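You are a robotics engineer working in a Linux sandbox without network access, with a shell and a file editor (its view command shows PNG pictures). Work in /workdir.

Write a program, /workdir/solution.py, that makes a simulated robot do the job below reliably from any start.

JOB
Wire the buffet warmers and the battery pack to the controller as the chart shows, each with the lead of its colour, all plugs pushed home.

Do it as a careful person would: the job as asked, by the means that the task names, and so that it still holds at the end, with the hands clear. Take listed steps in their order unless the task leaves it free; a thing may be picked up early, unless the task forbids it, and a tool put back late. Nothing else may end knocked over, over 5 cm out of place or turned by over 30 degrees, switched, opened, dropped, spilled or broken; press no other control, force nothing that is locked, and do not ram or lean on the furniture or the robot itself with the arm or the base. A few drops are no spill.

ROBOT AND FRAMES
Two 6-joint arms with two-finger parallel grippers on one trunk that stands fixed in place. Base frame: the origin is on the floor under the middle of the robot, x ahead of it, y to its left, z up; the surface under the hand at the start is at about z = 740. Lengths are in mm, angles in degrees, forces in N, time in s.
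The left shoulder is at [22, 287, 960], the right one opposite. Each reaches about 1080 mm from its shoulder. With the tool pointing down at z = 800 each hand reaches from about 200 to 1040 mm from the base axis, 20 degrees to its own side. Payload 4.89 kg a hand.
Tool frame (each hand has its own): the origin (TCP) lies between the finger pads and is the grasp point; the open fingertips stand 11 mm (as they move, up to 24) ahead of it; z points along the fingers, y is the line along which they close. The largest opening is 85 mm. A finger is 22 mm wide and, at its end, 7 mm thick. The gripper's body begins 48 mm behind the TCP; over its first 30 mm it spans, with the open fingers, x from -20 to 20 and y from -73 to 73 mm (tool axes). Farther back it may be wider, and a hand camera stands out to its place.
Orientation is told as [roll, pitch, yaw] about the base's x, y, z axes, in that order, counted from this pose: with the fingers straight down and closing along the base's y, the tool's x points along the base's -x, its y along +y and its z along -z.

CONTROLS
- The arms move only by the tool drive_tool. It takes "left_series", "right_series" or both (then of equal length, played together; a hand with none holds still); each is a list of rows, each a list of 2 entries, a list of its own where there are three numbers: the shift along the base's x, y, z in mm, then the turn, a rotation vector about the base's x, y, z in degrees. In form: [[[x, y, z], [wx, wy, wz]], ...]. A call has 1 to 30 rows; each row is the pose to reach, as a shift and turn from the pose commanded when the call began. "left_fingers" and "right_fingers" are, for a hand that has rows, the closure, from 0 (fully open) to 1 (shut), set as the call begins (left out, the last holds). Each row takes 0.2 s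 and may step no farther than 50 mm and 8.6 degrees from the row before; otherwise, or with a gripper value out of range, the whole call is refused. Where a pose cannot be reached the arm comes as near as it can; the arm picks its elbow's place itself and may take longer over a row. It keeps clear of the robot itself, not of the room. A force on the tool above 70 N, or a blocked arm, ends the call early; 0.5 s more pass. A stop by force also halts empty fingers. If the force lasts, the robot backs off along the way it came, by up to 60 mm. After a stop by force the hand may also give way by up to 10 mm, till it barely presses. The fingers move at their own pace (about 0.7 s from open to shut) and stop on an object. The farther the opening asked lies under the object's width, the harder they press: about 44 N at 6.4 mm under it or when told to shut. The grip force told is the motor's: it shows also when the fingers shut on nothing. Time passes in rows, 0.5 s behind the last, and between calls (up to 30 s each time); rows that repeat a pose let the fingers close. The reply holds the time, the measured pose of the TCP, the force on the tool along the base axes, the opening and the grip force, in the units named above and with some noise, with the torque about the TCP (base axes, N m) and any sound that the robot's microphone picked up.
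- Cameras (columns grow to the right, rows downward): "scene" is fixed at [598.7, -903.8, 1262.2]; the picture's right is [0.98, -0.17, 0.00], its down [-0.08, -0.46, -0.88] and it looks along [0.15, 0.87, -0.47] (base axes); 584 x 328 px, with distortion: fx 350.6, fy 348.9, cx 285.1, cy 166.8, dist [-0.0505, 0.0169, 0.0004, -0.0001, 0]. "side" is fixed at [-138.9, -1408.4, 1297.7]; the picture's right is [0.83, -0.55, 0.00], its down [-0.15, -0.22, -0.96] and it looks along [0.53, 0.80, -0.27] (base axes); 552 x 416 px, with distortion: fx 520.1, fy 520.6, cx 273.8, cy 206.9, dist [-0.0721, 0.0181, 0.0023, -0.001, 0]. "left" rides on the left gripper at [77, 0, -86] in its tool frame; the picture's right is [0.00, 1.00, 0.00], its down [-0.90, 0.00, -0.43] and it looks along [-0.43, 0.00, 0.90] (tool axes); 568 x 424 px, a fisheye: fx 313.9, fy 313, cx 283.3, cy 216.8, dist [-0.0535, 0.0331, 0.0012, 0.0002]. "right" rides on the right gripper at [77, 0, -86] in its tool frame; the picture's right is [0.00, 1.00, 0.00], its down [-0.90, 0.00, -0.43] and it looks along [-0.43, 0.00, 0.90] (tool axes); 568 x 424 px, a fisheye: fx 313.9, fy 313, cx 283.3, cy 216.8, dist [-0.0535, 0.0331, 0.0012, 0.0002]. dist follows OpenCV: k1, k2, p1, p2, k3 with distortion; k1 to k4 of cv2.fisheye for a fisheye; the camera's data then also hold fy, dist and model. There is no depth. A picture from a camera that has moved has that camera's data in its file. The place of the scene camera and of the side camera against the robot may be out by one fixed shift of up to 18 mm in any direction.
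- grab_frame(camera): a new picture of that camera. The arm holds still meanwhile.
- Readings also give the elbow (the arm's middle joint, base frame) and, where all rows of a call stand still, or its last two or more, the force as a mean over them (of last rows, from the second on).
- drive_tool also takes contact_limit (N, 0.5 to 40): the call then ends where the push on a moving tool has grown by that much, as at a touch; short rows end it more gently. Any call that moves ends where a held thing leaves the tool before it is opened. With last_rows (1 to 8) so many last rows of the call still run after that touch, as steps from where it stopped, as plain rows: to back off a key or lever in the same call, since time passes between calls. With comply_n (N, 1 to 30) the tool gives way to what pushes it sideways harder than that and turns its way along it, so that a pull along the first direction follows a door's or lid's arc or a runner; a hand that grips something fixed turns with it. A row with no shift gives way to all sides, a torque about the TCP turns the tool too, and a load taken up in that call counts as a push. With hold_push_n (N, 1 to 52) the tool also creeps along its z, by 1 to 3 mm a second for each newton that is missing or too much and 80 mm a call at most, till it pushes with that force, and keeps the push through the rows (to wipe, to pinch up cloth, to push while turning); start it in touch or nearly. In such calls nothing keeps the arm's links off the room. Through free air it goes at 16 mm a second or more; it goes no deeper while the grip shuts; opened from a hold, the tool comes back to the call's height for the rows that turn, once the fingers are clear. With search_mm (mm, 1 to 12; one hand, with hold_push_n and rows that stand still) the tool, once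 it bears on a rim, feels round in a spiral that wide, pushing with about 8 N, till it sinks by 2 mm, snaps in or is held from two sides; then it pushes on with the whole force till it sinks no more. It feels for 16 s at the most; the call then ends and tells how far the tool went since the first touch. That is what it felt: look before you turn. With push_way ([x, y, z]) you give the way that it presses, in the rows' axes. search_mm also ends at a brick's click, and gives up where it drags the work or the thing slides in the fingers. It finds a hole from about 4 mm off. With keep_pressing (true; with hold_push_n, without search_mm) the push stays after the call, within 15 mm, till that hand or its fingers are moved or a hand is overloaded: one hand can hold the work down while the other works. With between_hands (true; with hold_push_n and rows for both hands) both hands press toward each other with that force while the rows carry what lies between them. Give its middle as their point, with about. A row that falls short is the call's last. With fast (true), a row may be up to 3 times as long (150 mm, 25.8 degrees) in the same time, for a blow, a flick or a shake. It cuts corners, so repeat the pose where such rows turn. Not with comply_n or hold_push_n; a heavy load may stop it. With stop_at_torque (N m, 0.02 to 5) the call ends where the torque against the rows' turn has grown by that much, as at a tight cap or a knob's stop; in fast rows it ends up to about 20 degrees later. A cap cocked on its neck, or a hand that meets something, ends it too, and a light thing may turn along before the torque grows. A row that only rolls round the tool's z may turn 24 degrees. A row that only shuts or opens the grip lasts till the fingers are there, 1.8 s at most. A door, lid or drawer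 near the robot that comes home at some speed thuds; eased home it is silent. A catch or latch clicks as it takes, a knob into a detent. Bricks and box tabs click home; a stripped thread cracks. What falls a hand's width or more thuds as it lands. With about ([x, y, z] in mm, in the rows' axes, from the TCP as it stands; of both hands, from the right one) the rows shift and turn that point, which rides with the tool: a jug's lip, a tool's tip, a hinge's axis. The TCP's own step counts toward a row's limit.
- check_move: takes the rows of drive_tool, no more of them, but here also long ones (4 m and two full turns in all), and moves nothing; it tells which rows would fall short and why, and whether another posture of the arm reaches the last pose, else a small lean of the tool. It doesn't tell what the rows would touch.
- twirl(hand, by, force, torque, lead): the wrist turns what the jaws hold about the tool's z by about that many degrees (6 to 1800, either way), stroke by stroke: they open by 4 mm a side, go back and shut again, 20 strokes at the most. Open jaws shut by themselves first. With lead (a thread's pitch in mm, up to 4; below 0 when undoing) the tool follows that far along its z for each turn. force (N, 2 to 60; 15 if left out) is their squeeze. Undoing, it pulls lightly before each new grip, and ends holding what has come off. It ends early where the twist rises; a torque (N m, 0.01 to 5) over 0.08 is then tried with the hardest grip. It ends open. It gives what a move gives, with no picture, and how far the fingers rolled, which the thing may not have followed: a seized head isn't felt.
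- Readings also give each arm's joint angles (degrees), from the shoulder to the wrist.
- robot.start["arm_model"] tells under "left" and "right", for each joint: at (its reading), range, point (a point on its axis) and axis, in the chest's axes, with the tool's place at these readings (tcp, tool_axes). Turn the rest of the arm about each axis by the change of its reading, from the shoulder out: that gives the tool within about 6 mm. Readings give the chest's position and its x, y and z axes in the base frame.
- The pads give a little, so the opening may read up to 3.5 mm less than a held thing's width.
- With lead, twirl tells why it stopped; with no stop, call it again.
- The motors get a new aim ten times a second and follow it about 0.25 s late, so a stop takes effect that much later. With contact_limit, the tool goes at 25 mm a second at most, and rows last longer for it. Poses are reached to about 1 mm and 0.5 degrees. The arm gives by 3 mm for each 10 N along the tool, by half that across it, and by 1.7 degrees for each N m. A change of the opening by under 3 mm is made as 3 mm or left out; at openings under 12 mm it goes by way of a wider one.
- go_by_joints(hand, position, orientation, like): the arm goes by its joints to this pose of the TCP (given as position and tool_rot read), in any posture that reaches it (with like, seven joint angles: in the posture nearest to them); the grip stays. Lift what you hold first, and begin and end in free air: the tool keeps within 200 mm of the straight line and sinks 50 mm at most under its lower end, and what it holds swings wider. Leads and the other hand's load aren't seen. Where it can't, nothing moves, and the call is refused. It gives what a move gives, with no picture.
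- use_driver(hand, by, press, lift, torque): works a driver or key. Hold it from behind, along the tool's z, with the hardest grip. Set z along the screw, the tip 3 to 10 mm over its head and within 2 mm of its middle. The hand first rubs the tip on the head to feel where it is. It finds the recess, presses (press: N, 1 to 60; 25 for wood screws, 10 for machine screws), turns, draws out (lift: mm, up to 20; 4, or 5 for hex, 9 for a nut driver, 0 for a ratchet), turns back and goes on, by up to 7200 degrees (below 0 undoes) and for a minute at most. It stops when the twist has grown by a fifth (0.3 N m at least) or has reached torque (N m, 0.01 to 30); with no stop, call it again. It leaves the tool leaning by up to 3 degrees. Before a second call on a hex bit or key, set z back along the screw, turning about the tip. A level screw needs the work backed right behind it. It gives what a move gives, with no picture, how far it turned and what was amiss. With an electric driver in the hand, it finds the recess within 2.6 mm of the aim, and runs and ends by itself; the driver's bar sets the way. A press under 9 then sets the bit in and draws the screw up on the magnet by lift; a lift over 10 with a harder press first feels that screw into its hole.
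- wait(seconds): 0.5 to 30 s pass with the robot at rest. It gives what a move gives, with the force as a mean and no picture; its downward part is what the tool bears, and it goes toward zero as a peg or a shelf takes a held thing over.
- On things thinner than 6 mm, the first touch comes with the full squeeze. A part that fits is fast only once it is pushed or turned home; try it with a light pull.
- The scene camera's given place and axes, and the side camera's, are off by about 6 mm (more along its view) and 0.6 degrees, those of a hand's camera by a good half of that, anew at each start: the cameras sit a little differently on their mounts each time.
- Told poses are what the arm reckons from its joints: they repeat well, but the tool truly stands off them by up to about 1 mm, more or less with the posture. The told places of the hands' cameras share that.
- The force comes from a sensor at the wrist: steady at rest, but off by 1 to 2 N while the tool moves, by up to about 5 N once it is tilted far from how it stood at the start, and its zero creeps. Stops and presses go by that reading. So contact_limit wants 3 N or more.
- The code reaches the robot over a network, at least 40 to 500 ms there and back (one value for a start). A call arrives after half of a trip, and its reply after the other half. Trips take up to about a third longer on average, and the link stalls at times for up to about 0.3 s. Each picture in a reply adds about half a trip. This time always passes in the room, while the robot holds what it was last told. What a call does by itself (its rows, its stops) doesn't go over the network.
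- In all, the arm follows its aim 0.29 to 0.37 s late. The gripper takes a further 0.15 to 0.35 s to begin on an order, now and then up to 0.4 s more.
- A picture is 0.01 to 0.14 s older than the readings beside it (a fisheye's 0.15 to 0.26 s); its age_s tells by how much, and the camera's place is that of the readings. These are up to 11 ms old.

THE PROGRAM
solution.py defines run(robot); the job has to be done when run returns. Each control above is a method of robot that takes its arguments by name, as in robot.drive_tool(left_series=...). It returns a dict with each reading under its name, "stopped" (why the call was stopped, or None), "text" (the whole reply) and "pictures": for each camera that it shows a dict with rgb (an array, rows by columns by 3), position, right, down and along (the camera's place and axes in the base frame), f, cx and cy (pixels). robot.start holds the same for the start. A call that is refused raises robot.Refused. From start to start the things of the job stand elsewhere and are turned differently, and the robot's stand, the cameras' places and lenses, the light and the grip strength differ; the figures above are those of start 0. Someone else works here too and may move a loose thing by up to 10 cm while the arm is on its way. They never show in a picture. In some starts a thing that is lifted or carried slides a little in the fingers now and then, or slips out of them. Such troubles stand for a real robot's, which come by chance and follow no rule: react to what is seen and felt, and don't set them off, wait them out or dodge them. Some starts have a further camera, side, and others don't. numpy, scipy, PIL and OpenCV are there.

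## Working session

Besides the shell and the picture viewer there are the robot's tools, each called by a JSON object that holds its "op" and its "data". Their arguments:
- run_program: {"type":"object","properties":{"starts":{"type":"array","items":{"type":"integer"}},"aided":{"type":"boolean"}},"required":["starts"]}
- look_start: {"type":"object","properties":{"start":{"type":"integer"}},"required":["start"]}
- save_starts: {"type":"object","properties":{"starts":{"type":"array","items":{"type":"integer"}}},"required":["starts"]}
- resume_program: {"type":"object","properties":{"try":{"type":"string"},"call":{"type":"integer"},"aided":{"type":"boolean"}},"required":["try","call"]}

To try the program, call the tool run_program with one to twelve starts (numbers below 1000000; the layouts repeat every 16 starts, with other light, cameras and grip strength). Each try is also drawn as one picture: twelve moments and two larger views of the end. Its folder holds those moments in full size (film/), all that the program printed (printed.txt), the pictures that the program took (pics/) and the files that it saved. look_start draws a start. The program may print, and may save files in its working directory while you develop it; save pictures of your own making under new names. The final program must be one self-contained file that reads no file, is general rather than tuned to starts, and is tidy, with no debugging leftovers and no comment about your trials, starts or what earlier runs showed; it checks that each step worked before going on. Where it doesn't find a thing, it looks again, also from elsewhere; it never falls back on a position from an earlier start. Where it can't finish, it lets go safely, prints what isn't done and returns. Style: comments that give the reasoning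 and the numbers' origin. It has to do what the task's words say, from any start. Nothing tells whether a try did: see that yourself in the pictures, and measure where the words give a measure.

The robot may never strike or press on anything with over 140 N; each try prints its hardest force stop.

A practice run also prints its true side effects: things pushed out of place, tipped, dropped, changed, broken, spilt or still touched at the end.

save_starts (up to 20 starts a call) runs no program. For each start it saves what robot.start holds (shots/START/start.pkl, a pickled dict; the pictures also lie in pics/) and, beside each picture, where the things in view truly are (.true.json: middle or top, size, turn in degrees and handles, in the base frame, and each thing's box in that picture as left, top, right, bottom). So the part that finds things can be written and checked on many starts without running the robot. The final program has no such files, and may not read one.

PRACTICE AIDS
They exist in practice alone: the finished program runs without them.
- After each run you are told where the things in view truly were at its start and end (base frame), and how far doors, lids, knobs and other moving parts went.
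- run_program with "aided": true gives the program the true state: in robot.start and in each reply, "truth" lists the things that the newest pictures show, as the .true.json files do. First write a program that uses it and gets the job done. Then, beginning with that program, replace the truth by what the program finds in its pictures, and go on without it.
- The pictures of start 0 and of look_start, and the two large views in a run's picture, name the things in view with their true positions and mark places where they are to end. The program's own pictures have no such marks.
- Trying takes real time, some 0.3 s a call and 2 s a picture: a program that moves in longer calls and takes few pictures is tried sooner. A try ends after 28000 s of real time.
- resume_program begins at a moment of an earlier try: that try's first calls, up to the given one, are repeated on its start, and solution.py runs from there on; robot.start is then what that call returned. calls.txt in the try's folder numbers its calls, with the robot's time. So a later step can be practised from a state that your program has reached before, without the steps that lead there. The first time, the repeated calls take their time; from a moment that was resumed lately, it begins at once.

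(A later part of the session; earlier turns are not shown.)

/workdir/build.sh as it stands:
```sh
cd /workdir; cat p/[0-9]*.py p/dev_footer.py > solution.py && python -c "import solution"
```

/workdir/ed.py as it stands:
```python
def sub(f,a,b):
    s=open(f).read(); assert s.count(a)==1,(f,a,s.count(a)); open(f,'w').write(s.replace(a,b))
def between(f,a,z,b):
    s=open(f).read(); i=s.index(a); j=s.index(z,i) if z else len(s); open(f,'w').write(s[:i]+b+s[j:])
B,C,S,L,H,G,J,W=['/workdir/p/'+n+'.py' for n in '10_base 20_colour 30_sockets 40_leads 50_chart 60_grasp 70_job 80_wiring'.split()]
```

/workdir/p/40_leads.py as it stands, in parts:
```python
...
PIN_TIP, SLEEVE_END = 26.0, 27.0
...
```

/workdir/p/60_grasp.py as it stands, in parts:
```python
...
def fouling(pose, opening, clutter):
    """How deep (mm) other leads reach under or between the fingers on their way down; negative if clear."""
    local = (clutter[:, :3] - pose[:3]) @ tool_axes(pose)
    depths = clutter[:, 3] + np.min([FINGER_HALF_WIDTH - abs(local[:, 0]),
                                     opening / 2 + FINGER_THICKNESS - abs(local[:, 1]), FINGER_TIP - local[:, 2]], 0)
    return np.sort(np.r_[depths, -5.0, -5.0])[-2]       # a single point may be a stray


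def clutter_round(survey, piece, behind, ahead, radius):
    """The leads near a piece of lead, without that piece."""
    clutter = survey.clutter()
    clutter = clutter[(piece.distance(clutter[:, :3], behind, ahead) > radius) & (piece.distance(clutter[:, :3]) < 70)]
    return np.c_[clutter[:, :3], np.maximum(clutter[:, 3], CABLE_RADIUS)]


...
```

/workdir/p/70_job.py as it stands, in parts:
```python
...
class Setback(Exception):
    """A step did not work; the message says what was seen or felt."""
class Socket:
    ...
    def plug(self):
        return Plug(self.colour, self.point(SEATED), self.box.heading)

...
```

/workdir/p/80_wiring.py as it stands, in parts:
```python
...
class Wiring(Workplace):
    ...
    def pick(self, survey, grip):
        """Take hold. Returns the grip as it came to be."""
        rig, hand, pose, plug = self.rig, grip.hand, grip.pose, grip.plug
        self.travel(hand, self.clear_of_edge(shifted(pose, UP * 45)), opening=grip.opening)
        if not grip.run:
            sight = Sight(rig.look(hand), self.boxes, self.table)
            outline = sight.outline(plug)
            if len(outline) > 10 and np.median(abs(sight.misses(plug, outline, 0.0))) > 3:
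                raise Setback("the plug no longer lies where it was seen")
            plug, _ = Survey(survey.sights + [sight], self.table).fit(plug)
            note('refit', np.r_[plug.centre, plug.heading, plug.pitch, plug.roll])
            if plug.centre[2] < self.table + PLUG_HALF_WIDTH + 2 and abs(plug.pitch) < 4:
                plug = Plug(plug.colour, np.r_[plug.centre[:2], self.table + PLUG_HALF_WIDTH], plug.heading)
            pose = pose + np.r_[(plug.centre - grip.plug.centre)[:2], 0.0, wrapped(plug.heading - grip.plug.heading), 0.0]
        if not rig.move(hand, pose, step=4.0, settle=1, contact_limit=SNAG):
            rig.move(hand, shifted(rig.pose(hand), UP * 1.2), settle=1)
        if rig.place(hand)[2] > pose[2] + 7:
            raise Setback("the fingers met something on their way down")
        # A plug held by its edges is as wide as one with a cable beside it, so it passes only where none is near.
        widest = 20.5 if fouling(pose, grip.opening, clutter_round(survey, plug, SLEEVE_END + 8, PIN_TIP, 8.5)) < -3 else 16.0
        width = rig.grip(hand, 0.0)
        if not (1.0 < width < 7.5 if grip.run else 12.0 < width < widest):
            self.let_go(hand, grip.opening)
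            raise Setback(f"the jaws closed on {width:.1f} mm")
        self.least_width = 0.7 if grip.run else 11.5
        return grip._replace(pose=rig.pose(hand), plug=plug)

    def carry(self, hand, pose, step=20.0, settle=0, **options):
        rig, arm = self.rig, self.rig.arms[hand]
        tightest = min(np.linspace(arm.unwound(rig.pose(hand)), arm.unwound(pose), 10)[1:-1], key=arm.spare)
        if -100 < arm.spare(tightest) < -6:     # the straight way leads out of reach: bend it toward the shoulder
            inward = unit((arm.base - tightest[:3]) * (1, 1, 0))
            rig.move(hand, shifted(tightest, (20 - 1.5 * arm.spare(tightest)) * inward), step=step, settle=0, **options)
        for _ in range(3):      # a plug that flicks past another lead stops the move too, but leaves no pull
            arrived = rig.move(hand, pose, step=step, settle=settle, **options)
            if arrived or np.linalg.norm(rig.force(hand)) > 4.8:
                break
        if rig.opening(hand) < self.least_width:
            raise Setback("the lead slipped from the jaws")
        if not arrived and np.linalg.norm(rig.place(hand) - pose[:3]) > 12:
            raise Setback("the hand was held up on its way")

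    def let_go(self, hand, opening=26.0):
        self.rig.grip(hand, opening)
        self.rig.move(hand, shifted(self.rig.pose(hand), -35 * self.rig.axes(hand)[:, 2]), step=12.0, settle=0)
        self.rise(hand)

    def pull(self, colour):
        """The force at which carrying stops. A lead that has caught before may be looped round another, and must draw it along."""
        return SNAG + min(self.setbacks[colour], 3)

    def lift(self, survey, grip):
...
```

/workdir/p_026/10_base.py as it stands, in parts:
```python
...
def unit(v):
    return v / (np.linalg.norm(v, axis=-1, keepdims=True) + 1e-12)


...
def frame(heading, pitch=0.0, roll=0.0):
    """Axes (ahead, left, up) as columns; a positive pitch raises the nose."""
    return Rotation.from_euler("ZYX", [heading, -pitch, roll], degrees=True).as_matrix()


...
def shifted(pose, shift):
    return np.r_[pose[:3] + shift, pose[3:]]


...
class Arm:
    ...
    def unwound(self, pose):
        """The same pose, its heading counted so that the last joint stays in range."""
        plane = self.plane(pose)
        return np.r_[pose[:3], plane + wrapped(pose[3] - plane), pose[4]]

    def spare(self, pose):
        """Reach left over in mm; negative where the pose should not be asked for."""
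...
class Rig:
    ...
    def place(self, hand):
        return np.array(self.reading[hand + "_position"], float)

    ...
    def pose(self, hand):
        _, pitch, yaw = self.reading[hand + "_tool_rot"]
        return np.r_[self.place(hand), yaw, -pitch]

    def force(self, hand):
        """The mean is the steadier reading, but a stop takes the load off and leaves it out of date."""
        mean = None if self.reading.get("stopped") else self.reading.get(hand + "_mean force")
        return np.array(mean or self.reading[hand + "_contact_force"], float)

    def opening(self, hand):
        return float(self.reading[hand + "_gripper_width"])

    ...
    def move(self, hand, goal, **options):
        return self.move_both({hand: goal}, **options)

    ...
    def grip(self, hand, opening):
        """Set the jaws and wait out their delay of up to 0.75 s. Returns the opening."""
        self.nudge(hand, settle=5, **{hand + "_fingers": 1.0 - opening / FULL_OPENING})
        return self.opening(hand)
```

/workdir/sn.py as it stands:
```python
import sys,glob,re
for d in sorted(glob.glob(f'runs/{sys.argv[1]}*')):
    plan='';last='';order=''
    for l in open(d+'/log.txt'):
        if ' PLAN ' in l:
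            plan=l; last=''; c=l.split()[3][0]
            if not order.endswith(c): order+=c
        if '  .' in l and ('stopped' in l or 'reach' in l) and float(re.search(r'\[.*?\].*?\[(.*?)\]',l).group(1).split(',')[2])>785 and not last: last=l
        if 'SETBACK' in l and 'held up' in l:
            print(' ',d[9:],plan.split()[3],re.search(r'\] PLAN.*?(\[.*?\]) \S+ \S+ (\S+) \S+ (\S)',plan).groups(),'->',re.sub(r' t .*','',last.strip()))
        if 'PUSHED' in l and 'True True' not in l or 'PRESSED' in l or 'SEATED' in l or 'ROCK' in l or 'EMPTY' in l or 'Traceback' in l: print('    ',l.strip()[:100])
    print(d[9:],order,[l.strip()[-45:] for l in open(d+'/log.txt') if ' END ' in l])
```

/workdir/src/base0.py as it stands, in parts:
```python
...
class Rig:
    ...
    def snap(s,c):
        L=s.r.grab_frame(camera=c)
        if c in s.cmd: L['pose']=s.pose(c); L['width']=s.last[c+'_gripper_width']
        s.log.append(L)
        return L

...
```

```bash
cd /workdir; awk '/^\[c(4[2-9]|5[0-9]|6[0-9]) /' runs/028_start114/log.txt | cut -c1-130 | grep -v 'w 8[45]' | head -24; awk '/^\[c(10[4-9]|11[0-9]|12[0-9]) /' runs/026_start103/log.txt | cut -c1-150 | grep -v 'w 8[45]'; awk '/^\[c(19[0-9]|20[0-9]|21[0-9]) /' runs/026_start101/log.txt | cut -c1-150 | grep -v -e 'w 8[45]' -e ROCK
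```

```text
[c42 p18]   . l [570.6, 206.2, 662.3] [-59.9, 0.6] F [2.5, -2.5, -4.9] w 3.2 t 1175.0
[c43 p18]   . l [581.4, 204.2, 889.3] [-59.9, 0.6] F [1.1, -2.6, -6.1] w 3.2 t 1184.9
[c43 p18] lay [790.4, 358.0, 746.4, 60.0]
[c44 p18]   . l [695.1, 269.1, 899.5] [-3.2, -75.3] F [0.8, -0.5, 0.8] w 3.2 t 1191.8 stopped in row 15 (left hand): the force on 
[c45 p18]   . l [763.6, 306.8, 906.5] [30.7, -119.9] F [1.3, -0.3, 0.1] w 3.2 t 1195.8
[c46 p18]   . l [717.8, 227.8, 777.9] [29.7, -119.7] F [1.3, -0.3, 1.2] w 3.2 t 1202.9
[c47 p18]   . l [717.1, 228.3, 766.1] [29.9, -119.4] F [0.3, 0.0, 5.8] w 3.2 t 1204.8
[c48 p18]   . l [717.0, 228.3, 766.1] [29.8, -119.5] F [1.3, -0.4, 1.1] w 26.0 t 1207.8
[c49 p18]   . l [708.4, 213.2, 794.3] [29.8, -119.2] F [1.4, -0.2, 0.3] w 26.0 t 1209.3
[c50 p18]   . l [708.3, 213.2, 890.1] [29.7, -119.2] F [1.0, -0.4, -0.1] w 26.0 t 1210.9
[c56 p21] find blue [790.4, 358.0, 746.4] [727.5, 386.5, 751.1, 83.5, -9.7, -31.3, 100.0]
[c56 p21] PLAN blue plug in the warmer left 3.0 [727.3, 385.5, 766.3, 83.5, 0.3] 26.0 10.0 0.0 True None
[c57 p21]   . l [726.8, 385.6, 889.3] [-0.1, 83.7] F [1.2, -0.9, 1.2] w 26.0 t 1226.0
[c58 p21]   . l [727.2, 385.6, 811.7] [-0.4, 83.2] F [1.1, -0.7, 1.2] w 26.0 t 1230.8
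[c59 p22] refit [727.5, 386.5, 750.9, 83.6, -9.9, -31.9]
[c60 p22]   . l [727.9, 385.7, 765.8] [-0.4, 83.7] F [0.7, -0.6, 1.4] w 26.0 t 1234.7
[c61 p22]   . l [728.0, 385.7, 765.8] [-0.4, 83.7] F [0.6, 0.1, 1.2] w 14.0 t 1237.2
[c62 p22]   . l [727.7, 385.6, 774.1] [-0.4, 83.7] F [0.8, -0.3, 0.1] w 14.0 t 1238.4
[c63 p22]   . l [731.6, 419.0, 773.9] [-0.4, 83.7] F [1.0, -1.4, 0.9] w 14.0 t 1240.6
[c64 p22]   . l [731.9, 418.6, 889.0] [-0.6, 83.7] F [0.7, -0.1, 1.0] w 14.0 t 1246.1
[c65 p22]   . l [840.8, 255.3, 881.1] [-10.4, 0.0] F [0.6, -0.4, 0.1] w 14.0 t 1250.2
[c66 p23] ring [-0.3, 0.2, 0.0] -0.2 -0.2 1 1
[c67 p23]   . l [850.3, 287.6, 815.8] [-9.9, -0.5] F [1.2, -0.8, 0.5] w 14.0 t 1254.5
[c68 p23]   . l [864.8, 288.2, 796.3] [-10.3, -0.5] F [0.8, -0.9, 0.1] w 14.0 t 1256.3
[c104 p36]   . r [798.0, -29.3, 890.2] [-15.0, -7.6] F [-1.0, -0.2, -0.2] w 14.0 t 256.9
[c105 p36]   . r [797.6, -28.5, 887.9] [-17.2, -7.5] F [-0.8, -1.2, -0.7] w 14.0 t 258.5
[c106 p37] ring [-6.0, 1.9, 0.0] -7.5 -11.0 4 4
[c107 p37]   . r [799.0, 7.3, 822.2] [-17.2, -10.9] F [-0.2, 0.0, -0.1] w 14.0 t 262.7
[c108 p37]   . r [814.4, 3.6, 802.5] [-17.2, -10.9] F [-0.5, -0.2, 0.5] w 14.0 t 264.5
[c109 p37]   . r [830.1, 0.1, 802.8] [-17.0, -11.0] F [-12.8, -2.2, 3.3] w 14.0 t 267.6
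[c110 p37]   . r [839.7, -2.6, 802.8] [-16.9, -11.0] F [-12.2, -4.9, 1.6] w 14.0 t 269.8
[c111 p37]   . r [849.4, -4.4, 802.5] [-16.9, -10.8] F [-12.8, -4.6, 0.9] w 14.0 t 271.9
[c112 p37]   . r [859.6, -6.7, 801.9] [-16.8, -10.7] F [-11.9, -4.2, -0.5] w 14.0 t 274.1
[c113 p37]   . r [869.3, -8.8, 801.7] [-16.7, -10.4] F [-12.3, -3.9, -1.0] w 14.0 t 276.2
[c114 p37]   . r [876.9, -9.2, 801.3] [-16.4, -9.9] F [-18.6, -3.8, 1.5] w 14.0 t 278.4
[c115 p37]   . r [876.9, -9.3, 801.3] [-16.5, -9.8] F [-1.5, -1.4, -0.1] w 14.0 t 279.7 stopped in row 3 (right hand): the force on the tool changed b
[c115 p37] PUSH False [-1.5, -1.4, -0.1]
[c116 p37]   . r [876.7, -9.3, 801.0] [-17.1, -10.1] F [0.2, -0.5, -2.8] w 14.4 t 281.0
[c117 p37]   . r [875.1, -8.7, 801.0] [-17.4, -10.6] F [3.3, 0.5, -5.0] w 14.4 t 282.6
[c118 p37]   . r [875.1, -8.7, 801.0] [-17.4, -10.6] F [3.1, 0.2, -5.2] w 14.4 t 283.9
[c118 p37] PUSHED white plug in the controller False False [47.5, -0.8, -1.3] [3.3, 0.1, -5.0]
[c119 p37]   . r [849.6, -3.5, 802.9] [-17.5, -11.3] F [-0.2, -0.2, -0.2] w 14.0 t 285.9
[c120 p37]   . r [841.2, -33.7, 886.7] [-17.0, -10.8] F [-0.2, -0.3, -0.5] w 14.0 t 288.3
[c122 p38]   . r [853.0, 29.2, 887.3] [-17.4, -10.7] F [-0.8, -0.7, -0.5] w 14.0 t 290.8
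[c124 p39]   . r [753.5, 67.3, 932.5] [-17.6, -11.3] F [-0.3, 0.1, 0.3] w 14.0 t 293.7
[c126 p40]   . r [734.2, -31.4, 932.2] [-17.0, -10.8] F [-0.8, -0.6, 0.2] w 14.0 t 296.5
[c127 p41] ring [-32.9, 5.0, 0.7] -11.0 -3.5 4 4
[c128 p41]   . r [822.6, -38.6, 888.1] [-17.3, -3.7] F [-0.9, -0.6, -0.4] w 14.0 t 301.0
[c129 p42] ring [0.9, 0.2, 0.0] -3.5 -3.5 4 4
[c190 p56]   . l [705.5, 281.8, 774.3] [-16.2, 79.9] F [0.5, 0.2, -1.3] w 14.1 t 499.4
[c191 p56]   . l [704.7, 281.7, 889.2] [-16.2, 79.9] F [0.4, -0.4, -1.4] w 14.1 t 505.0
[c192 p56]   . l [744.5, 297.8, 886.5] [-16.4, -2.2] F [0.8, 0.6, -0.2] w 14.1 t 508.9
[c193 p57] ring [1.0, 0.1, 0.0] -2.1 -2.1 1 1
[c194 p57]   . l [754.9, 329.1, 822.0] [-16.1, -2.0] F [0.5, 0.0, 0.6] w 14.1 t 513.3
[c195 p57]   . l [769.9, 328.4, 801.1] [-16.1, -2.0] F [0.1, 0.6, 1.0] w 14.1 t 515.2
[c196 p57]   . l [783.1, 327.8, 803.2] [-15.5, -2.0] F [-21.4, 1.2, 7.8] w 14.1 t 518.6
[c197 p57]   . l [786.0, 327.6, 802.0] [-16.0, -2.0] F [1.7, -0.2, 1.0] w 14.1 t 519.9 stopped in row 3 (left hand): the force on the tool changed by 
[c197 p57] PUSH False [1.7, -0.2, 1.0]
[c198 p57]   . l [785.8, 327.7, 801.7] [-16.7, -2.0] F [3.0, -0.7, 1.5] w 14.1 t 521.5
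[c199 p57]   . l [785.6, 327.8, 801.6] [-17.1, -2.1] F [13.7, -2.2, -1.5] w 14.1 t 523.2
[c200 p57]   . l [785.7, 327.7, 801.7] [-16.7, -2.0] F [3.8, -0.9, 0.2] w 14.1 t 524.7
[c201 p57]   . l [786.9, 327.7, 802.4] [-15.4, -2.2] F [-15.3, 2.3, 6.2] w 14.1 t 527.9
[c202 p57]   . l [786.7, 327.8, 802.2] [-16.1, -2.2] F [-4.3, 0.0, 3.3] w 14.1 t 529.4
[c203 p57]   . l [791.2, 327.3, 801.5] [-15.8, -2.3] F [-10.5, 0.9, 2.7] w 14.1 t 532.6
[c204 p57]   . l [791.1, 327.4, 801.3] [-16.1, -2.3] F [-2.7, -0.2, 1.4] w 14.1 t 534.2
[c205 p57]   . l [795.6, 326.7, 801.1] [-15.6, -2.2] F [-12.2, -0.2, 4.0] w 14.1 t 537.3
[c206 p57]   . l [795.5, 326.6, 800.9] [-15.9, -2.2] F [-3.8, -0.5, 2.2] w 14.1 t 538.9
[c207 p57]   . l [800.1, 327.0, 800.6] [-15.6, -2.4] F [-9.9, 0.2, 1.2] w 14.1 t 542.0
[c208 p57]   . l [800.0, 327.0, 800.5] [-15.8, -2.3] F [-2.4, -0.2, -0.2] w 14.1 t 543.5
[c209 p57]   . l [801.1, 327.2, 801.5] [-16.5, -2.4] F [0.3, 0.7, 0.0] w 22.0 t 546.1
[c210 p57]   . l [799.5, 327.1, 801.6] [-16.5, -2.4] F [0.3, 0.7, -0.4] w 22.0 t 547.6
[c211 p57]   . l [799.5, 327.1, 801.6] [-16.5, -2.4] F [0.2, 1.0, -0.3] w 14.1 t 550.2
[c212 p57]   . l [815.4, 326.3, 800.4] [-15.7, -2.4] F [-12.7, 1.4, 0.6] w 14.1 t 553.6
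[c213 p57]   . l [825.5, 325.9, 800.0] [-15.6, -2.4] F [-12.0, 1.3, 0.8] w 14.1 t 555.9
[c214 p57]   . l [829.5, 324.3, 799.8] [-14.7, -2.5] F [-28.6, -0.8, 2.1] w 14.1 t 558.3
[c215 p57]   . l [833.9, 323.9, 800.0] [-14.3, -2.1] F [-1.0, 1.0, 2.1] w 14.1 t 559.9 stopped in row 4 (left hand): the force on the tool changed by 
[c215 p57] PUSH False [-1.0, 1.0, 2.1]
[c216 p57]   . l [833.9, 323.9, 799.9] [-14.4, -2.2] F [0.7, 0.9, 2.7] w 14.1 t 561.5
[c217 p57]   . l [833.7, 324.0, 799.8] [-14.9, -2.2] F [11.7, -1.0, 0.9] w 14.1 t 563.2
[c218 p57]   . l [833.8, 323.9, 799.9] [-14.5, -2.1] F [1.2, 0.6, 2.9] w 14.1 t 564.8
[c218 p57] PUSHED red plug in the warmer True False [48.4, -2.4, -2.6] [2.3, 0.1, 2.3]
[c219 p57]   . l [833.6, 323.8, 799.6] [-14.5, -2.1] F [1.0, 0.2, 0.1] w 26.0 t 567.3
```

```bash
cd /workdir; grep -B14 -A4 'SETBACK' runs/026_start103/log.txt | cut -c1-200 | grep -v 'w 8[45]'; grep -h SETBACK runs/02[246]*/log.txt | cut -d' ' -f5- | sort | uniq -c
```

```text
[c215 p58]   . r [857.6, -264.3, 890.9] [-9.5, 2.2] F [-0.4, -0.8, -0.5] w 25.6 t 507.9
[c216 p58]   . r [480.6, -520.0, 999.8] [-0.2, -0.1] F [-0.5, -0.7, -0.4] w 25.6 t 511.0
[c222 p61] find yellow [759.6, 132.7, 747.4] [800.6, 171.0, 758.4, 28.1, -16.9, 9.1, 71.7]
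[c222 p61] PLAN yellow plug in the controller left 5.2 [771.0, 151.3, 786.1, 45.5, 0.0] 18.0 0.0 38.5 False None
[c223 p61]   . l [771.5, 151.9, 890.4] [0.1, 45.9] F [-0.6, -0.2, 0.1] w 18.0 t 522.8
[c224 p61]   . l [771.3, 151.2, 831.2] [0.1, 45.8] F [-0.6, -0.4, 0.3] w 18.0 t 526.5
[c225 p61]   . l [770.7, 150.7, 786.0] [0.1, 45.3] F [-0.4, -0.2, 0.1] w 18.0 t 529.9
[c226 p61]   . l [770.7, 150.6, 786.0] [-0.4, 45.3] F [-0.6, 0.2, 0.2] w 0.0 t 532.2
[c227 p61]   . l [770.7, 150.6, 786.0] [-0.4, 45.3] F [-0.6, 0.3, 0.1] w 18.0 t 534.8
[c228 p61]   . l [770.6, 150.8, 821.2] [-0.4, 45.3] F [-0.5, -0.3, -1.1] w 18.0 t 536.1
[c229 p61]   . l [770.5, 150.7, 889.8] [-0.3, 45.3] F [-0.7, 0.0, 0.3] w 18.0 t 537.5
[c229 p61] SETBACK yellow the jaws closed on 0.0 mm
[c235 p64] find yellow [800.6, 171.0, 758.4] [770.0, 194.9, 750.7, 89.6, -1.1, 6.8, 100.0]
      4 the fingers met something on their way down
     27 the hand was held up on its way
      1 the jaws closed on 0.0 mm
      1 the jaws closed on 18.1 mm
      1 the jaws closed on 18.8 mm
      1 the jaws closed on 19.1 mm
      1 the jaws closed on 19.2 mm
      1 the jaws closed on 19.5 mm
      1 the jaws closed on 19.6 mm
      1 the jaws closed on 20.3 mm
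      1 the jaws closed on 7.5 mm
      1 the jaws closed on 8.4 mm
      1 the lead can't be reached where it lies
     16 the lead is nowhere to be seen
      9 the plug had to be laid down for a better grip
      3 the plug no longer lies where it was seen
      5 the socket doesn't show
      2 there is no clear spot to lay the plug on
```

```bash
cd /workdir; sh build.sh
```

```text
(no output)
```

{"op": "run_program", "data": {"starts": [125,128,137,138,139,131,130,134,142,140]}}

```text
start 125: the program ran to its end; ended at 1013 s after 411 calls; force stops 0; side effects: none; picture: runs/029_start125/film.png
truly, at the start (base frame, mm): red lead middle [575.0, -396.0, 734.0]; red plug middle [645.0, -270.0, 748.0], turned -127.0 degrees; red plug middle [678.0, -296.0, 747.0], turned -52.0 degrees; blue lead middle [682.0, 360.0, 744.0]; blue plug middle [666.0, 216.0, 747.0], turned -105.0 degrees; blue plug middle [696.0, 217.0, 751.0], turned 24.0 degrees; yellow lead middle [713.0, 217.0, 743.0]; yellow plug middle [765.0, 59.0, 747.0], turned 84.0 degrees; yellow plug middle [803.0, 76.0, 747.0], turned 126.0 degrees; green lead middle [591.0, -102.0, 742.0]; green plug middle [619.0, 12.0, 747.0], turned -112.0 degrees; green plug middle [657.0, -5.0, 747.0], turned -22.0 degrees; white lead middle [666.0, -211.0, 743.0]; white plug middle [720.0, -52.0, 747.0], turned 84.0 degrees; white plug middle [758.0, -71.0, 747.0], turned 72.0 degrees; egg warmer middle [842.0, -361.0, 781.0], turned -92.0 degrees
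truly, at the end (base frame, mm): red lead middle [703.0, 175.0, 760.0]; red plug middle [803.0, 334.0, 782.0], turned -92.0 degrees; red plug middle [836.0, 25.0, 782.0], turned 64.0 degrees; blue lead middle [715.0, 90.0, 786.0]; blue plug middle [835.0, 70.0, 782.0], turned 161.0 degrees; blue plug middle [835.0, 188.0, 782.0], turned -142.0 degrees; yellow lead middle [671.0, -159.0, 754.0]; yellow plug middle [768.0, -359.0, 782.0], turned 89.0 degrees; yellow plug middle [835.0, -20.0, 782.0], turned -40.0 degrees; green lead middle [718.0, -141.0, 759.0]; green plug middle [836.0, -65.0, 782.0], turned -12.0 degrees; green plug middle [813.0, -230.0, 782.0], turned 55.0 degrees; white lead middle [708.0, -303.0, 760.0]; white plug middle [784.0, -501.0, 782.0], turned 9.0 degrees; white plug middle [836.0, -111.0, 782.0], turned 55.0 degrees; battery pack middle [860.0, -495.0, 791.0], turned -85.0 degrees
yellow lead: the jaws closed on 18.7 mm

start 128: the program ran to its end; ended at 1359 s after 582 calls; force stops 0; side effects: none; picture: runs/029_start128/film.png
truly, at the start (base frame, mm): red lead middle [657.0, -436.0, 743.0]; red plug middle [672.0, -291.0, 747.0], turned 22.0 degrees; red plug middle [712.0, -301.0, 747.0], turned 62.0 degrees; blue lead middle [687.0, 319.0, 743.0]; blue plug middle [707.0, 175.0, 747.0], turned 93.0 degrees; blue plug middle [747.0, 187.0, 747.0], turned 97.0 degrees; yellow lead middle [814.0, 118.0, 743.0]; yellow plug middle [805.0, -49.0, 747.0], turned 82.0 degrees; yellow plug middle [847.0, -46.0, 747.0], turned 122.0 degrees; green lead middle [735.0, -79.0, 743.0]; green plug middle [700.0, 31.0, 747.0], turned 132.0 degrees; green plug middle [741.0, 41.0, 747.0], turned 104.0 degrees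; white lead middle [770.0, -287.0, 743.0]; white plug middle [772.0, -118.0, 747.0], turned -128.0 degrees; white plug middle [809.0, -138.0, 747.0], turned 40.0 degrees; egg warmer middle [919.0, -354.0, 781.0], turned -95.0 degrees
truly, at the end (base frame, mm): red lead middle [820.0, 207.0, 787.0]; red plug middle [842.0, 324.0, 782.0], turned 174.0 degrees; red plug middle [885.0, 26.0, 782.0], turned -5.0 degrees; blue lead middle [745.0, 123.0, 758.0]; blue plug middle [885.0, 70.0, 781.0], turned 176.0 degrees; blue plug middle [885.0, 188.0, 782.0], turned -125.0 degrees; yellow lead middle [725.0, -173.0, 756.0]; yellow plug middle [886.0, -20.0, 782.0], turned 106.0 degrees; yellow plug middle [844.0, -348.0, 782.0], turned -35.0 degrees; green lead middle [786.0, -123.0, 771.0]; green plug middle [843.0, -217.0, 782.0], turned -91.0 degrees; green plug middle [886.0, -65.0, 782.0], turned 98.0 degrees; white lead middle [740.0, -291.0, 766.0]; white plug middle [885.0, -110.0, 782.0], turned -110.0 degrees; white plug middle [823.0, -501.0, 782.0], turned 74.0 degrees
red lead: the jaws closed on 19.4 mm
red lead: the jaws closed on 19.4 mm
red lead: the jaws closed on 19.4 mm
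red lead: the jaws closed on 19.4 mm
green lead: the hand was held up on its way
red lead: the hand was held up on its way

start 137: the program ran to its end; ended at 788 s after 334 calls; force stops 0; side effects: none; picture: runs/029_start137/film.png
truly, at the start (base frame, mm): red lead middle [606.0, -317.0, 743.0]; red plug middle [620.0, -173.0, 747.0], turned 20.0 degrees; red plug middle [661.0, -183.0, 747.0], turned 52.0 degrees; blue lead middle [698.0, 327.0, 743.0]; blue plug middle [641.0, 193.0, 747.0], turned 62.0 degrees; blue plug middle [682.0, 183.0, 747.0], turned 67.0 degrees; yellow lead middle [794.0, 207.0, 743.0]; yellow plug middle [764.0, 43.0, 747.0], turned 75.0 degrees; yellow plug middle [806.0, 40.0, 747.0], turned 115.0 degrees; green lead middle [596.0, -121.0, 743.0]; green plug middle [636.0, -10.0, 747.0], turned -119.0 degrees; green plug middle [672.0, -31.0, 747.0], turned -25.0 degrees; white lead middle [758.0, -287.0, 743.0]; white plug middle [736.0, -128.0, 747.0], turned 114.0 degrees; white plug middle [777.0, -118.0, 747.0], turned 99.0 degrees; milk warmer middle [910.0, 238.0, 781.0], turned -90.0 degrees
truly, at the end (base frame, mm): red lead middle [716.0, 231.0, 763.0]; red plug middle [834.0, 384.0, 782.0], turned 2.0 degrees; red plug middle [836.0, 75.0, 782.0], turned 89.0 degrees; blue lead middle [696.0, 179.0, 760.0]; blue plug middle [836.0, 120.0, 782.0], turned 125.0 degrees; blue plug middle [836.0, 238.0, 782.0], turned -158.0 degrees; yellow lead middle [677.0, -132.0, 778.0]; yellow plug middle [791.0, -298.0, 782.0], turned 108.0 degrees; yellow plug middle [836.0, 30.0, 782.0], turned 1.0 degrees; green lead middle [719.0, -87.0, 761.0]; green plug middle [836.0, -15.0, 782.0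], turned 15.0 degrees; green plug middle [820.0, -170.0, 782.0], turned -13.0 degrees; white lead middle [709.0, -216.0, 770.0]; white plug middle [835.0, -60.0, 782.0], turned -131.0 degrees; white plug middle [807.0, -439.0, 782.0], turned -116.0 degrees

start 138: the program ran to its end; ended at 845 s after 363 calls; force stops 0; side effects: none; picture: runs/029_start138/film.png
truly, at the start (base frame, mm): red lead middle [647.0, -379.0, 743.0]; red plug middle [654.0, -234.0, 747.0], turned 73.0 degrees; red plug middle [695.0, -242.0, 747.0], turned 104.0 degrees; blue lead middle [623.0, 292.0, 743.0]; blue plug middle [650.0, 149.0, 747.0], turned 102.0 degrees; blue plug middle [690.0, 163.0, 747.0], turned 102.0 degrees; yellow lead middle [754.0, 245.0, 743.0]; yellow plug middle [738.0, 79.0, 747.0], turned 80.0 degrees; yellow plug middle [780.0, 80.0, 747.0], turned 120.0 degrees; green lead middle [594.0, -79.0, 742.0]; green plug middle [648.0, 26.0, 747.0], turned -66.0 degrees; green plug middle [681.0, 1.0, 747.0], turned -23.0 degrees; white lead middle [738.0, -237.0, 743.0]; white plug middle [707.0, -72.0, 747.0], turned 124.0 degrees; white plug middle [749.0, -70.0, 747.0], turned 104.0 degrees; milk warmer middle [888.0, 238.0, 781.0], turned -93.0 degrees
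truly, at the end (base frame, mm): red lead middle [706.0, 218.0, 769.0]; red plug middle [815.0, 383.0, 782.0], turned 26.0 degrees; red plug middle [831.0, 74.0, 781.0], turned -9.0 degrees; blue lead middle [695.0, 176.0, 756.0]; blue plug middle [815.0, 241.0, 782.0], turned -118.0 degrees; blue plug middle [834.0, 120.0, 782.0], turned -155.0 degrees; yellow lead middle [695.0, -142.0, 758.0]; yellow plug middle [835.0, -325.0, 782.0], turned -133.0 degrees; yellow plug middle [828.0, 29.0, 782.0], turned 177.0 degrees; green lead middle [712.0, -87.0, 765.0]; green plug middle [796.0, -184.0, 782.0], turned 81.0 degrees; green plug middle [826.0, -16.0, 782.0], turned 87.0 degrees; white lead middle [690.0, -238.0, 759.0]; white plug middle [769.0, -437.0, 782.0], turned 85.0 degrees; white plug middle [823.0, -61.0, 782.0], turned -93.0 degrees; battery pack middle [844.0, -440.0, 791.0], turned -92.0 degrees

start 139: the program ran to its end; ended at 782 s after 329 calls; force stops 0; side effects: none; picture: runs/029_start139/film.png
truly, at the start (base frame, mm): red lead middle [639.0, -483.0, 741.0]; red plug middle [667.0, -341.0, 747.0], turned -32.0 degrees; red plug middle [707.0, -355.0, 747.0], turned -17.0 degrees; blue lead middle [745.0, 291.0, 743.0]; blue plug middle [696.0, 156.0, 747.0], turned -83.0 degrees; blue plug middle [738.0, 145.0, 747.0], turned -100.0 degrees; yellow lead middle [758.0, 36.0, 743.0]; yellow plug middle [760.0, -131.0, 747.0], turned 83.0 degrees; yellow plug middle [801.0, -125.0, 747.0], turned 118.0 degrees; green lead middle [747.0, -42.0, 746.0]; green plug middle [752.0, 73.0, 747.0], turned -82.0 degrees; green plug middle [794.0, 69.0, 747.0], turned -90.0 degrees; white lead middle [801.0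, -420.0, 743.0]; white plug middle [778.0, -259.0, 747.0], turned 105.0 degrees; white plug middle [819.0, -251.0, 747.0], turned 98.0 degrees
truly, at the end (base frame, mm): red lead middle [789.0, 130.0, 763.0]; red plug middle [886.0, -25.0, 782.0], turned 17.0 degrees; red plug middle [886.0, 285.0, 782.0], turned 41.0 degrees; blue lead middle [745.0, 75.0, 763.0]; blue plug middle [886.0, 20.0, 782.0], turned 105.0 degrees; blue plug middle [886.0, 138.0, 781.0], turned 169.0 degrees; yellow lead middle [755.0, -262.0, 777.0]; yellow plug middle [885.0, -425.0, 782.0], turned -177.0 degrees; yellow plug middle [886.0, -70.0, 782.0], turned 90.0 degrees; green lead middle [762.0, -177.0, 767.0]; green plug middle [885.0, -115.0, 782.0], turned 147.0 degrees; green plug middle [846.0, -281.0, 782.0], turned 69.0 degrees; white lead middle [738.0, -337.0, 756.0]; white plug middle [886.0, -160.0, 782.0], turned 8.0 degrees; white plug middle [848.0, -547.0, 782.0], turned -69.0 degrees

start 131: the program ran to its end; ended at 929 s after 382 calls; force stops 0; side effects: none; picture: runs/029_start131/film.png
truly, at the start (base frame, mm): red lead middle [721.0, -372.0, 743.0]; red plug middle [658.0, -242.0, 747.0], turned 101.0 degrees; red plug middle [698.0, -229.0, 747.0], turned 132.0 degrees; blue lead middle [655.0, 337.0, 743.0]; blue plug middle [628.0, 194.0, 747.0], turned 1.0 degrees; blue plug middle [670.0, 192.0, 747.0], turned 78.0 degrees; yellow lead middle [730.0, 311.0, 743.0]; yellow plug middle [732.0, 143.0, 747.0], turned 99.0 degrees; yellow plug middle [773.0, 150.0, 747.0], turned 166.0 degrees; green lead middle [619.0, -139.0, 743.0]; green plug middle [623.0, -21.0, 747.0], turned 161.0 degrees; green plug middle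 [664.0, -30.0, 747.0], turned 75.0 degrees; white lead middle [651.0, -134.0, 745.0]; white plug middle [707.0, 21.0, 747.0], turned -179.0 degrees; white plug middle [745.0, 4.0, 747.0], turned 62.0 degrees; battery pack middle [910.0, -450.0, 791.0], turned -90.0 degrees
truly, at the end (base frame, mm): red lead middle [718.0, 221.0, 770.0]; red plug middle [834.0, 77.0, 782.0], turned -66.0 degrees; red plug middle [807.0, 380.0, 782.0], turned -50.0 degrees; blue lead middle [689.0, 132.0, 763.0]; blue plug middle [835.0, 121.0, 782.0], turned 117.0 degrees; blue plug middle [806.0, 223.0, 783.0], turned 4.0 degrees; yellow lead middle [709.0, -159.0, 779.0]; yellow plug middle [836.0, -325.0, 782.0], turned 90.0 degrees; yellow plug middle [834.0, 32.0, 782.0], turned 89.0 degrees; green lead middle [717.0, -97.0, 770.0]; green plug middle [802.0, -185.0, 782.0], turned -87.0 degrees; green plug middle [834.0, -14.0, 782.0], turned -68.0 degrees; white lead middle [703.0, -246.0, 756.0]; white plug middle [833.0, -59.0, 782.0], turned -13.0 degrees; white plug middle [835.0, -451.0, 782.0], turned 59.0 degrees

start 130: the program ran to its end; ended at 1109 s after 423 calls; force stops 0; side effects: none; picture: runs/029_start130/film.png
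truly, at the start (base frame, mm): red lead middle [748.0, -345.0, 743.0]; red plug middle [702.0, -215.0, 747.0], turned 155.0 degrees; red plug middle [740.0, -198.0, 747.0], turned 112.0 degrees; blue lead middle [623.0, 350.0, 735.0]; blue plug middle [669.0, 214.0, 747.0], turned -119.0 degrees; blue plug middle [707.0, 233.0, 747.0], turned -145.0 degrees; yellow lead middle [769.0, 190.0, 742.0]; yellow plug middle [770.0, 20.0, 747.0], turned 160.0 degrees; yellow plug middle [807.0, 39.0, 747.0], turned 123.0 degrees; green lead middle [731.0, 20.0, 747.0]; green plug middle [773.0, 127.0, 747.0], turned -124.0 degrees; green plug middle [811.0, 108.0, 747.0], turned -119.0 degrees; white lead middle [818.0, -290.0, 743.0]; white plug middle [807.0, -133.0, 747.0], turned 118.0 degrees; white plug middle [848.0, -122.0, 747.0], turned 84.0 degrees
truly, at the end (base frame, mm): red lead middle [743.0, 257.0, 758.0]; red plug middle [886.0, 125.0, 782.0], turned 60.0 degrees; red plug middle [831.0, 423.0, 782.0], turned -11.0 degrees; blue lead middle [755.0, 225.0, 756.0]; blue plug middle [885.0, 288.0, 781.0], turned 175.0 degrees; blue plug middle [886.0, 170.0, 782.0], turned 161.0 degrees; yellow lead middle [739.0, -105.0, 778.0]; yellow plug middle [836.0, -279.0, 782.0], turned 55.0 degrees; yellow plug middle [886.0, 80.0, 782.0], turned -77.0 degrees; green lead middle [781.0, -46.0, 770.0]; green plug middle [884.0, -128.0, 782.0], turned -91.0 degrees; green plug middle [885.0, 35.0, 782.0], turned -62.0 degrees; white lead middle [776.0, -209.0, 764.0]; white plug middle [880.0, -410.0, 781.0], turned 78.0 degrees; white plug middle [886.0, -10.0, 782.0], turned -148.0 degrees

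start 134: the program ran to its end; ended at 1077 s after 399 calls; force stops 0; side effects: none; picture: runs/029_start134/film.png
truly, at the start (base frame, mm): red lead middle [733.0, -449.0, 743.0]; red plug middle [682.0, -314.0, 747.0], turned 36.0 degrees; red plug middle [726.0, -304.0, 747.0], turned 72.0 degrees; blue lead middle [765.0, 205.0, 743.0]; blue plug middle [702.0, 74.0, 747.0], turned 68.0 degrees; blue plug middle [740.0, 63.0, 747.0], turned -104.0 degrees; yellow lead middle [744.0, 59.0, 743.0]; yellow plug middle [758.0, -107.0, 747.0], turned -171.0 degrees; yellow plug middle [799.0, -99.0, 747.0], turned 129.0 degrees; green lead middle [700.0, -225.0, 743.0]; green plug middle [664.0, -123.0, 747.0], turned 53.0 degrees; green plug middle [706.0, -122.0, 747.0], turned -26.0 degrees; white lead middle [760.0, -418.0, 744.0]; white plug middle [809.0, -259.0, 747.0], turned -36.0 degrees; white plug middle [848.0, -274.0, 747.0], turned 56.0 degrees; egg warmer middle [938.0, -426.0, 781.0], turned -86.0 degrees
truly, at the end (base frame, mm): red lead middle [798.0, 134.0, 773.0]; red plug middle [869.0, 288.0, 782.0], turned -115.0 degrees; red plug middle [885.0, -25.0, 782.0], turned 178.0 degrees; blue lead middle [736.0, 71.0, 764.0]; blue plug middle [886.0, 20.0, 782.0], turned 162.0 degrees; blue plug middle [868.0, 125.0, 782.0], turned 94.0 degrees; yellow lead middle [746.0, -244.0, 757.0]; yellow plug middle [863.0, -432.0, 782.0], turned 47.0 degrees; yellow plug middle [885.0, -71.0, 783.0], turned -11.0 degrees; green lead middle [803.0, -198.0, 770.0]; green plug middle [884.0, -278.0, 782.0], turned 33.0 degrees; green plug middle [885.0, -116.0, 782.0], turned 3.0 degrees; white lead middle [761.0, -353.0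, 757.0]; white plug middle [885.0, -551.0, 782.0], turned 44.0 degrees; white plug middle [886.0, -160.0, 782.0], turned 90.0 degrees

start 142: the program ran to its end; ended at 966 s after 385 calls; force stops 0; side effects: none; picture: runs/029_start142/film.png
truly, at the start (base frame, mm): red lead middle [675.0, -292.0, 744.0]; red plug middle [705.0, -144.0, 747.0], turned 48.0 degrees; red plug middle [718.0, -165.0, 747.0], turned -83.0 degrees; blue lead middle [762.0, 418.0, 743.0]; blue plug middle [754.0, 273.0, 747.0], turned 80.0 degrees; blue plug middle [795.0, 276.0, 747.0], turned 91.0 degrees; yellow lead middle [754.0, 185.0, 743.0]; yellow plug middle [756.0, 18.0, 747.0], turned 97.0 degrees; yellow plug middle [797.0, 24.0, 747.0], turned 126.0 degrees; green lead middle [735.0, 15.0, 745.0]; green plug middle [730.0, 111.0, 747.0], turned 86.0 degrees; green plug middle [769.0, 128.0, 747.0], turned -141.0 degrees; white lead middle [750.0, -239.0, 743.0]; white plug middle [804.0, -86.0, 747.0], turned -171.0 degrees; white plug middle [844.0, -97.0, 747.0], turned 65.0 degrees; egg warmer middle [928.0, -269.0, 781.0], turned -84.0 degrees
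truly, at the end (base frame, mm): red lead middle [750.0, 270.0, 766.0]; red plug middle [886.0, 125.0, 782.0], turned -129.0 degrees; red plug middle [850.0, 432.0, 782.0], turned 94.0 degrees; blue lead middle [755.0, 235.0, 756.0]; blue plug middle [885.0, 287.0, 782.0], turned -178.0 degrees; blue plug middle [886.0, 170.0, 782.0], turned 144.0 degrees; yellow lead middle [746.0, -124.0, 775.0]; yellow plug middle [853.0, -276.0, 782.0], turned 72.0 degrees; yellow plug middle [886.0, 80.0, 782.0], turned 90.0 degrees; green lead middle [785.0, -51.0, 761.0]; green plug middle [885.0, -128.0, 782.0], turned -7.0 degrees; green plug middle [886.0, 34.0, 782.0], turned -46.0 degrees; white lead middle [744.0, -198.0, 757.0]; white plug middle [845.0, -404.0, 782.0], turned 49.0 degrees; white plug middle [885.0, -11.0, 782.0], turned 91.0 degrees
red lead: the hand was held up on its way

start 140: the program ran to its end; ended at 1042 s after 372 calls; force stops 0; side effects: none; picture: runs/029_start140/film.png
truly, at the start (base frame, mm): red lead middle [678.0, -453.0, 743.0]; red plug middle [633.0, -315.0, 747.0], turned 94.0 degrees; red plug middle [674.0, -308.0, 747.0], turned 126.0 degrees; blue lead middle [710.0, 312.0, 743.0]; blue plug middle [703.0, 167.0, 747.0], turned 83.0 degrees; blue plug middle [745.0, 171.0, 747.0], turned 87.0 degrees; yellow lead middle [781.0, 248.0, 743.0]; yellow plug middle [779.0, 81.0, 747.0], turned 86.0 degrees; yellow plug middle [820.0, 85.0, 747.0], turned 146.0 degrees; green lead middle [718.0, -155.0, 743.0]; green plug middle [700.0, -40.0, 747.0], turned 108.0 degrees; green plug middle [742.0, -38.0, 747.0], turned 97.0 degrees; white lead middle [738.0, -352.0, 743.0]; white plug middle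 [753.0, -184.0, 747.0], turned -126.0 degrees; white plug middle [788.0, -208.0, 747.0], turned 26.0 degrees; egg warmer middle [871.0, -429.0, 781.0], turned -95.0 degrees
truly, at the end (base frame, mm): red lead middle [692.0, 116.0, 763.0]; red plug middle [834.0, -25.0, 781.0], turned 173.0 degrees; red plug middle [790.0, 269.0, 782.0], turned -76.0 degrees; blue lead middle [696.0, 78.0, 756.0]; blue plug middle [836.0, 20.0, 782.0], turned 141.0 degrees; blue plug middle [835.0, 138.0, 782.0], turned 173.0 degrees; yellow lead middle [687.0, -232.0, 766.0]; yellow plug middle [796.0, -422.0, 782.0], turned 61.0 degrees; yellow plug middle [836.0, -70.0, 782.0], turned 90.0 degrees; green lead middle [733.0, -194.0, 771.0]; green plug middle [836.0, -278.0, 782.0], turned 59.0 degrees; green plug middle [835.0, -116.0, 781.0], turned 92.0 degrees; white lead middle [684.0, -338.0, 769.0]; white plug middle [835.0, -161.0, 782.0], turned -89.0 degrees; white plug middle [796.0, -531.0, 782.0], turned 134.0 degrees; battery pack middle [869.0, -555.0, 791.0], turned -107.0 degrees
```

```bash
cd /workdir; cp -r p p_029; python sn.py 029 | grep -v ROCK | cut -c1-200; grep -c ROCK runs/029*/log.txt | tr '\n' ' '; grep -c thud runs/029*/log.txt | grep -v ':0'; grep -e PLAN -e 'find red' -e refit -e ' lay ' -e SETB runs/029_start128/log.txt | head -19 | cut -c1-150
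```

```text
     [c389 p108] PUSHED yellow plug in the controller False False [-13.6, -0.3, 0.0] [0.8, -0.8, -0.4]
start125 gbrwy ['[c411 p115] END 10 []']
  start128 green ('[749.9, 2.0, 762.7, 103.6, 0.0]', '42.2', '[') -> [c258 p77]   . r [760.6, -220.9, 802.5] [0.1, -89.8] F [-0.9, -0.1, 2.2] w 2.5
  start128 red ('[753.4, -140.6, 764.9, -111.4, 7.5]', '0.0', 'N') -> [c507 p146]   . l [753.5, -140.3, 831.9] [-7.6, -102.9] F [1.5, -2.4, 1.8] w 14.0
start128 rwygbr ['[c582 p169] END 10 []']
start130 wgybr ['[c423 p118] END 10 []']
start131 rwgyb ['[c382 p103] END 10 []']
     [c223 p61] PUSHED red plug in the controller False False [-9.8, 0.1, 0.2] [-0.5, -0.2, -0.5]
start134 bwrgy ['[c399 p112] END 10 []']
start137 rgwyb ['[c334 p96] END 10 []']
start138 gwybr ['[c363 p98] END 10 []']
start139 rwgby ['[c329 p95] END 10 []']
start140 wgybr ['[c372 p102] END 10 []']
  start142 red ('[691.2, -188.6, 763.7, 72.9, 0.0]', '40.7', '[') -> [c104 p37]   . l [797.7, -200.8, 1286.7] [-72.0, -27.2] F [4.7, 3.3, 4.4] w 2.9
     [c233 p69] PUSHED white plug in the controller False False [-11.6, 0.1, 0.4] [0.0, 0.3, -1.3]
start142 brwgy ['[c385 p108] END 10 []']
runs/029_start125/log.txt:0 runs/029_start128/log.txt:0 runs/029_start130/log.txt:4 runs/029_start131/log.txt:0 runs/029_start134/log.txt:0 runs/029_start137/log.txt:0 runs/029_start138/log.txt:3 runs/029_start139/log.txt:0 runs/029_start140/log.txt:0 runs/029_start142/log.txt:2 [c31 p18] find red [712.5, -301.2, 745.7] [712.3, -300.9, 745.9, 75.9, -0.4, 1.8, 100.0] [671.7, -290.6, 745.8, 75.9, -0.2, 3.0, 97.0]
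[c31 p18] PLAN red plug in the controller right 0.1 [710.8, -306.9, 765.7, 75.9, 14.6] 26.0 15.0 0.0 True [744.9, 216.6, 101.9]
[c34 p19] refit [712.0, -300.9, 746.4, 76.3, 0.3, 3.6]
[c59 p23] find red [744.9, 216.6, 745.9] [746.8, 251.7, 750.5, 84.8, -2.7, 38.3, 100.0]
[c59 p23] PLAN red plug in the warmer left 4.5 [746.5, 249.0, 771.8, 84.8, 12.3] 22.0 15.0 0.0 True None
[c62 p24] refit [746.9, 251.5, 750.4, 84.0, -3.6, 42.0]
[c67 p24] SETBACK red the jaws closed on 19.4 mm
[c73 p27] find red [746.8, 251.7, 750.5] [746.9, 250.6, 749.6, 83.1, -4.1, -18.1, 84.3]
[c73 p27] PLAN red plug in the warmer left 6.8 [745.7, 240.8, 771.6, 83.1, 21.9] 22.0 26.0 0.0 True None
[c76 p28] refit [747.0, 250.5, 749.8, 82.2, -4.3, -22.0]
[c81 p28] SETBACK red the jaws closed on 19.4 mm
[c87 p31] find red [746.9, 250.6, 749.6] [747.3, 250.9, 750.3, 81.5, -6.8, -30.7, 99.0]
[c87 p31] PLAN red plug in the warmer left 5.1 [749.2, 263.3, 767.2, 261.5, 38.8] 26.0 32.0 0.0 False None
[c90 p32] refit [747.5, 250.8, 750.3, 81.8, -5.5, -30.7]
[c95 p32] SETBACK red the jaws closed on 19.4 mm
[c101 p35] find red [747.3, 250.9, 750.3] [747.6, 250.8, 750.5, 82.6, -1.9, 40.7, 100.0]
[c101 p35] PLAN red plug in the warmer left 11.4 [745.5, 235.1, 772.7, 82.6, 24.1] 22.0 26.0 0.0 True None
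[c104 p36] refit [747.7, 250.7, 750.2, 81.6, -3.6, 42.6]
[c109 p36] SETBACK red the jaws closed on 19.4 mm
```

```bash
cd /workdir; python - <<'E'
from ed import *
between(W,'''        # A plug held by its edges is as wide''','''        width = rig.grip(hand, 0.0)''','''        # A plug held by its edges is nearly as wide as one with a cable beside it.
        # So that width passes only where no cable is near, or the plug was seen to lie on an edge.
        alone = fouling(pose, grip.opening, clutter_round(survey, plug, SLEEVE_END + 8, PIN_TIP, 8.5)) < -3
''')
sub(W,'''        if not (1.0 < width < 7.5 if grip.run else 12.0 < width < widest):
''','''        is_plug = 12.0 < width < 20.5 and (width < 16.0 or alone or (width > 18.9 and abs(plug.roll) > 15))
        if not (1.0 < width < 7.5 if grip.run else is_plug):
''')
between(W,'''    def carry(self''','''    def let_go''','''    def carry(self, hand, pose, step=20.0, settle=0, **options):
        """Move with something in the jaws, and check that it arrives there."""
        rig, arm, origin = self.rig, self.rig.arms[hand], self.rig.place(hand)
        tightest = min(np.linspace(arm.unwound(rig.pose(hand)), arm.unwound(pose), 10)[1:-1], key=arm.spare)
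        if -100 < arm.spare(tightest) < -6:     # the straight way leads out of reach: bend it toward the shoulder
            inward = (20 - 1.5 * arm.spare(tightest)) * unit((arm.base - tightest[:3]) * (1, 1, 0))
            rig.move(hand, shifted(tightest, inward), step=step, settle=0, **options)
        # A plug that flicks past another lead stops the move too, and so does the sensor's drift in a
        # steep tilt. A true snag leaves a pull, or stops the hand again at the same place.
        stops = []
        while not rig.move(hand, pose, step=step, settle=settle, **options):
            here = rig.pose(hand)
            if np.linalg.norm((here - pose)[:3]) < 12:
                break
            pulled = np.linalg.norm(rig.force(hand)) > 4.8 and abs(here[4]) < 40
            if pulled or len(stops) > 2 or any(np.linalg.norm(here[:3] - stop) < 20 for stop in stops):
                raise Setback("the hand was held up on its way")
            stops.append(here[:3])
            back = origin - here[:3]
            rig.move(hand, shifted(here, min(np.linalg.norm(back), 25.0) * unit(back)), step=10.0, settle=1)
        if rig.opening(hand) < self.least_width:
            raise Setback("the lead slipped from the jaws")

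''')
E
cat > final.py <<'E'
import glob,re
head=open('/workdir/p/head.txt').read()
src=''.join(open(f).read() for f in sorted(glob.glob('/workdir/p/[0-9]*.py')))
lines=[l for l in src.split('\n') if not re.match(r'\s*note\(',l) and not l.endswith('# note')]
open('/workdir/final_solution.py','w').write(head+'\n'.join(lines))
E
cat > p/head.txt <<'E'
"""Wire the four buffet warmers and the battery pack to the controller, as the chart shows.

1. The hand cameras are calibrated against the room, the six boxes are found by their empty
   sockets, and the chart is read: which colour joins which port to which named box.
2. The leads are surveyed by colour from several sides, and taken in the order in which they
   hinder each other least.
3. A lead is lifted clear by one plug and let down so that its other plug lands in the open.
   The socket is measured past the held plug, which is then pushed in till it is heard to
   snap. The other plug follows.
4. At the end all sockets are looked at again, and a plug that is in doubt is pressed home.

Lengths are in mm, angles in degrees and forces in N, all in the robot's base frame.
"""

E
python final.py; python -c "import final_solution"; for m in black pyflakes pycodestyle autopep8 yapf pylint; do python -c "import $m" 2>/dev/null && echo $m; done; wc final_solution.py; awk 'length>120' final_solution.py | wc -l; awk 'length>130' final_solution.py | wc -l; grep -h -o 'stopped in row [0-9]* ([a-z ]*): .\{0,50\}' runs/02[2469]*/log.txt | cut -d: -f2 | sort | uniq -c
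```

```text
 1686 11640 94869 final_solution.py
52
11
     11  it sank and bears again, or is held from two sides
    233  the force on the tool changed by as much as was as
```

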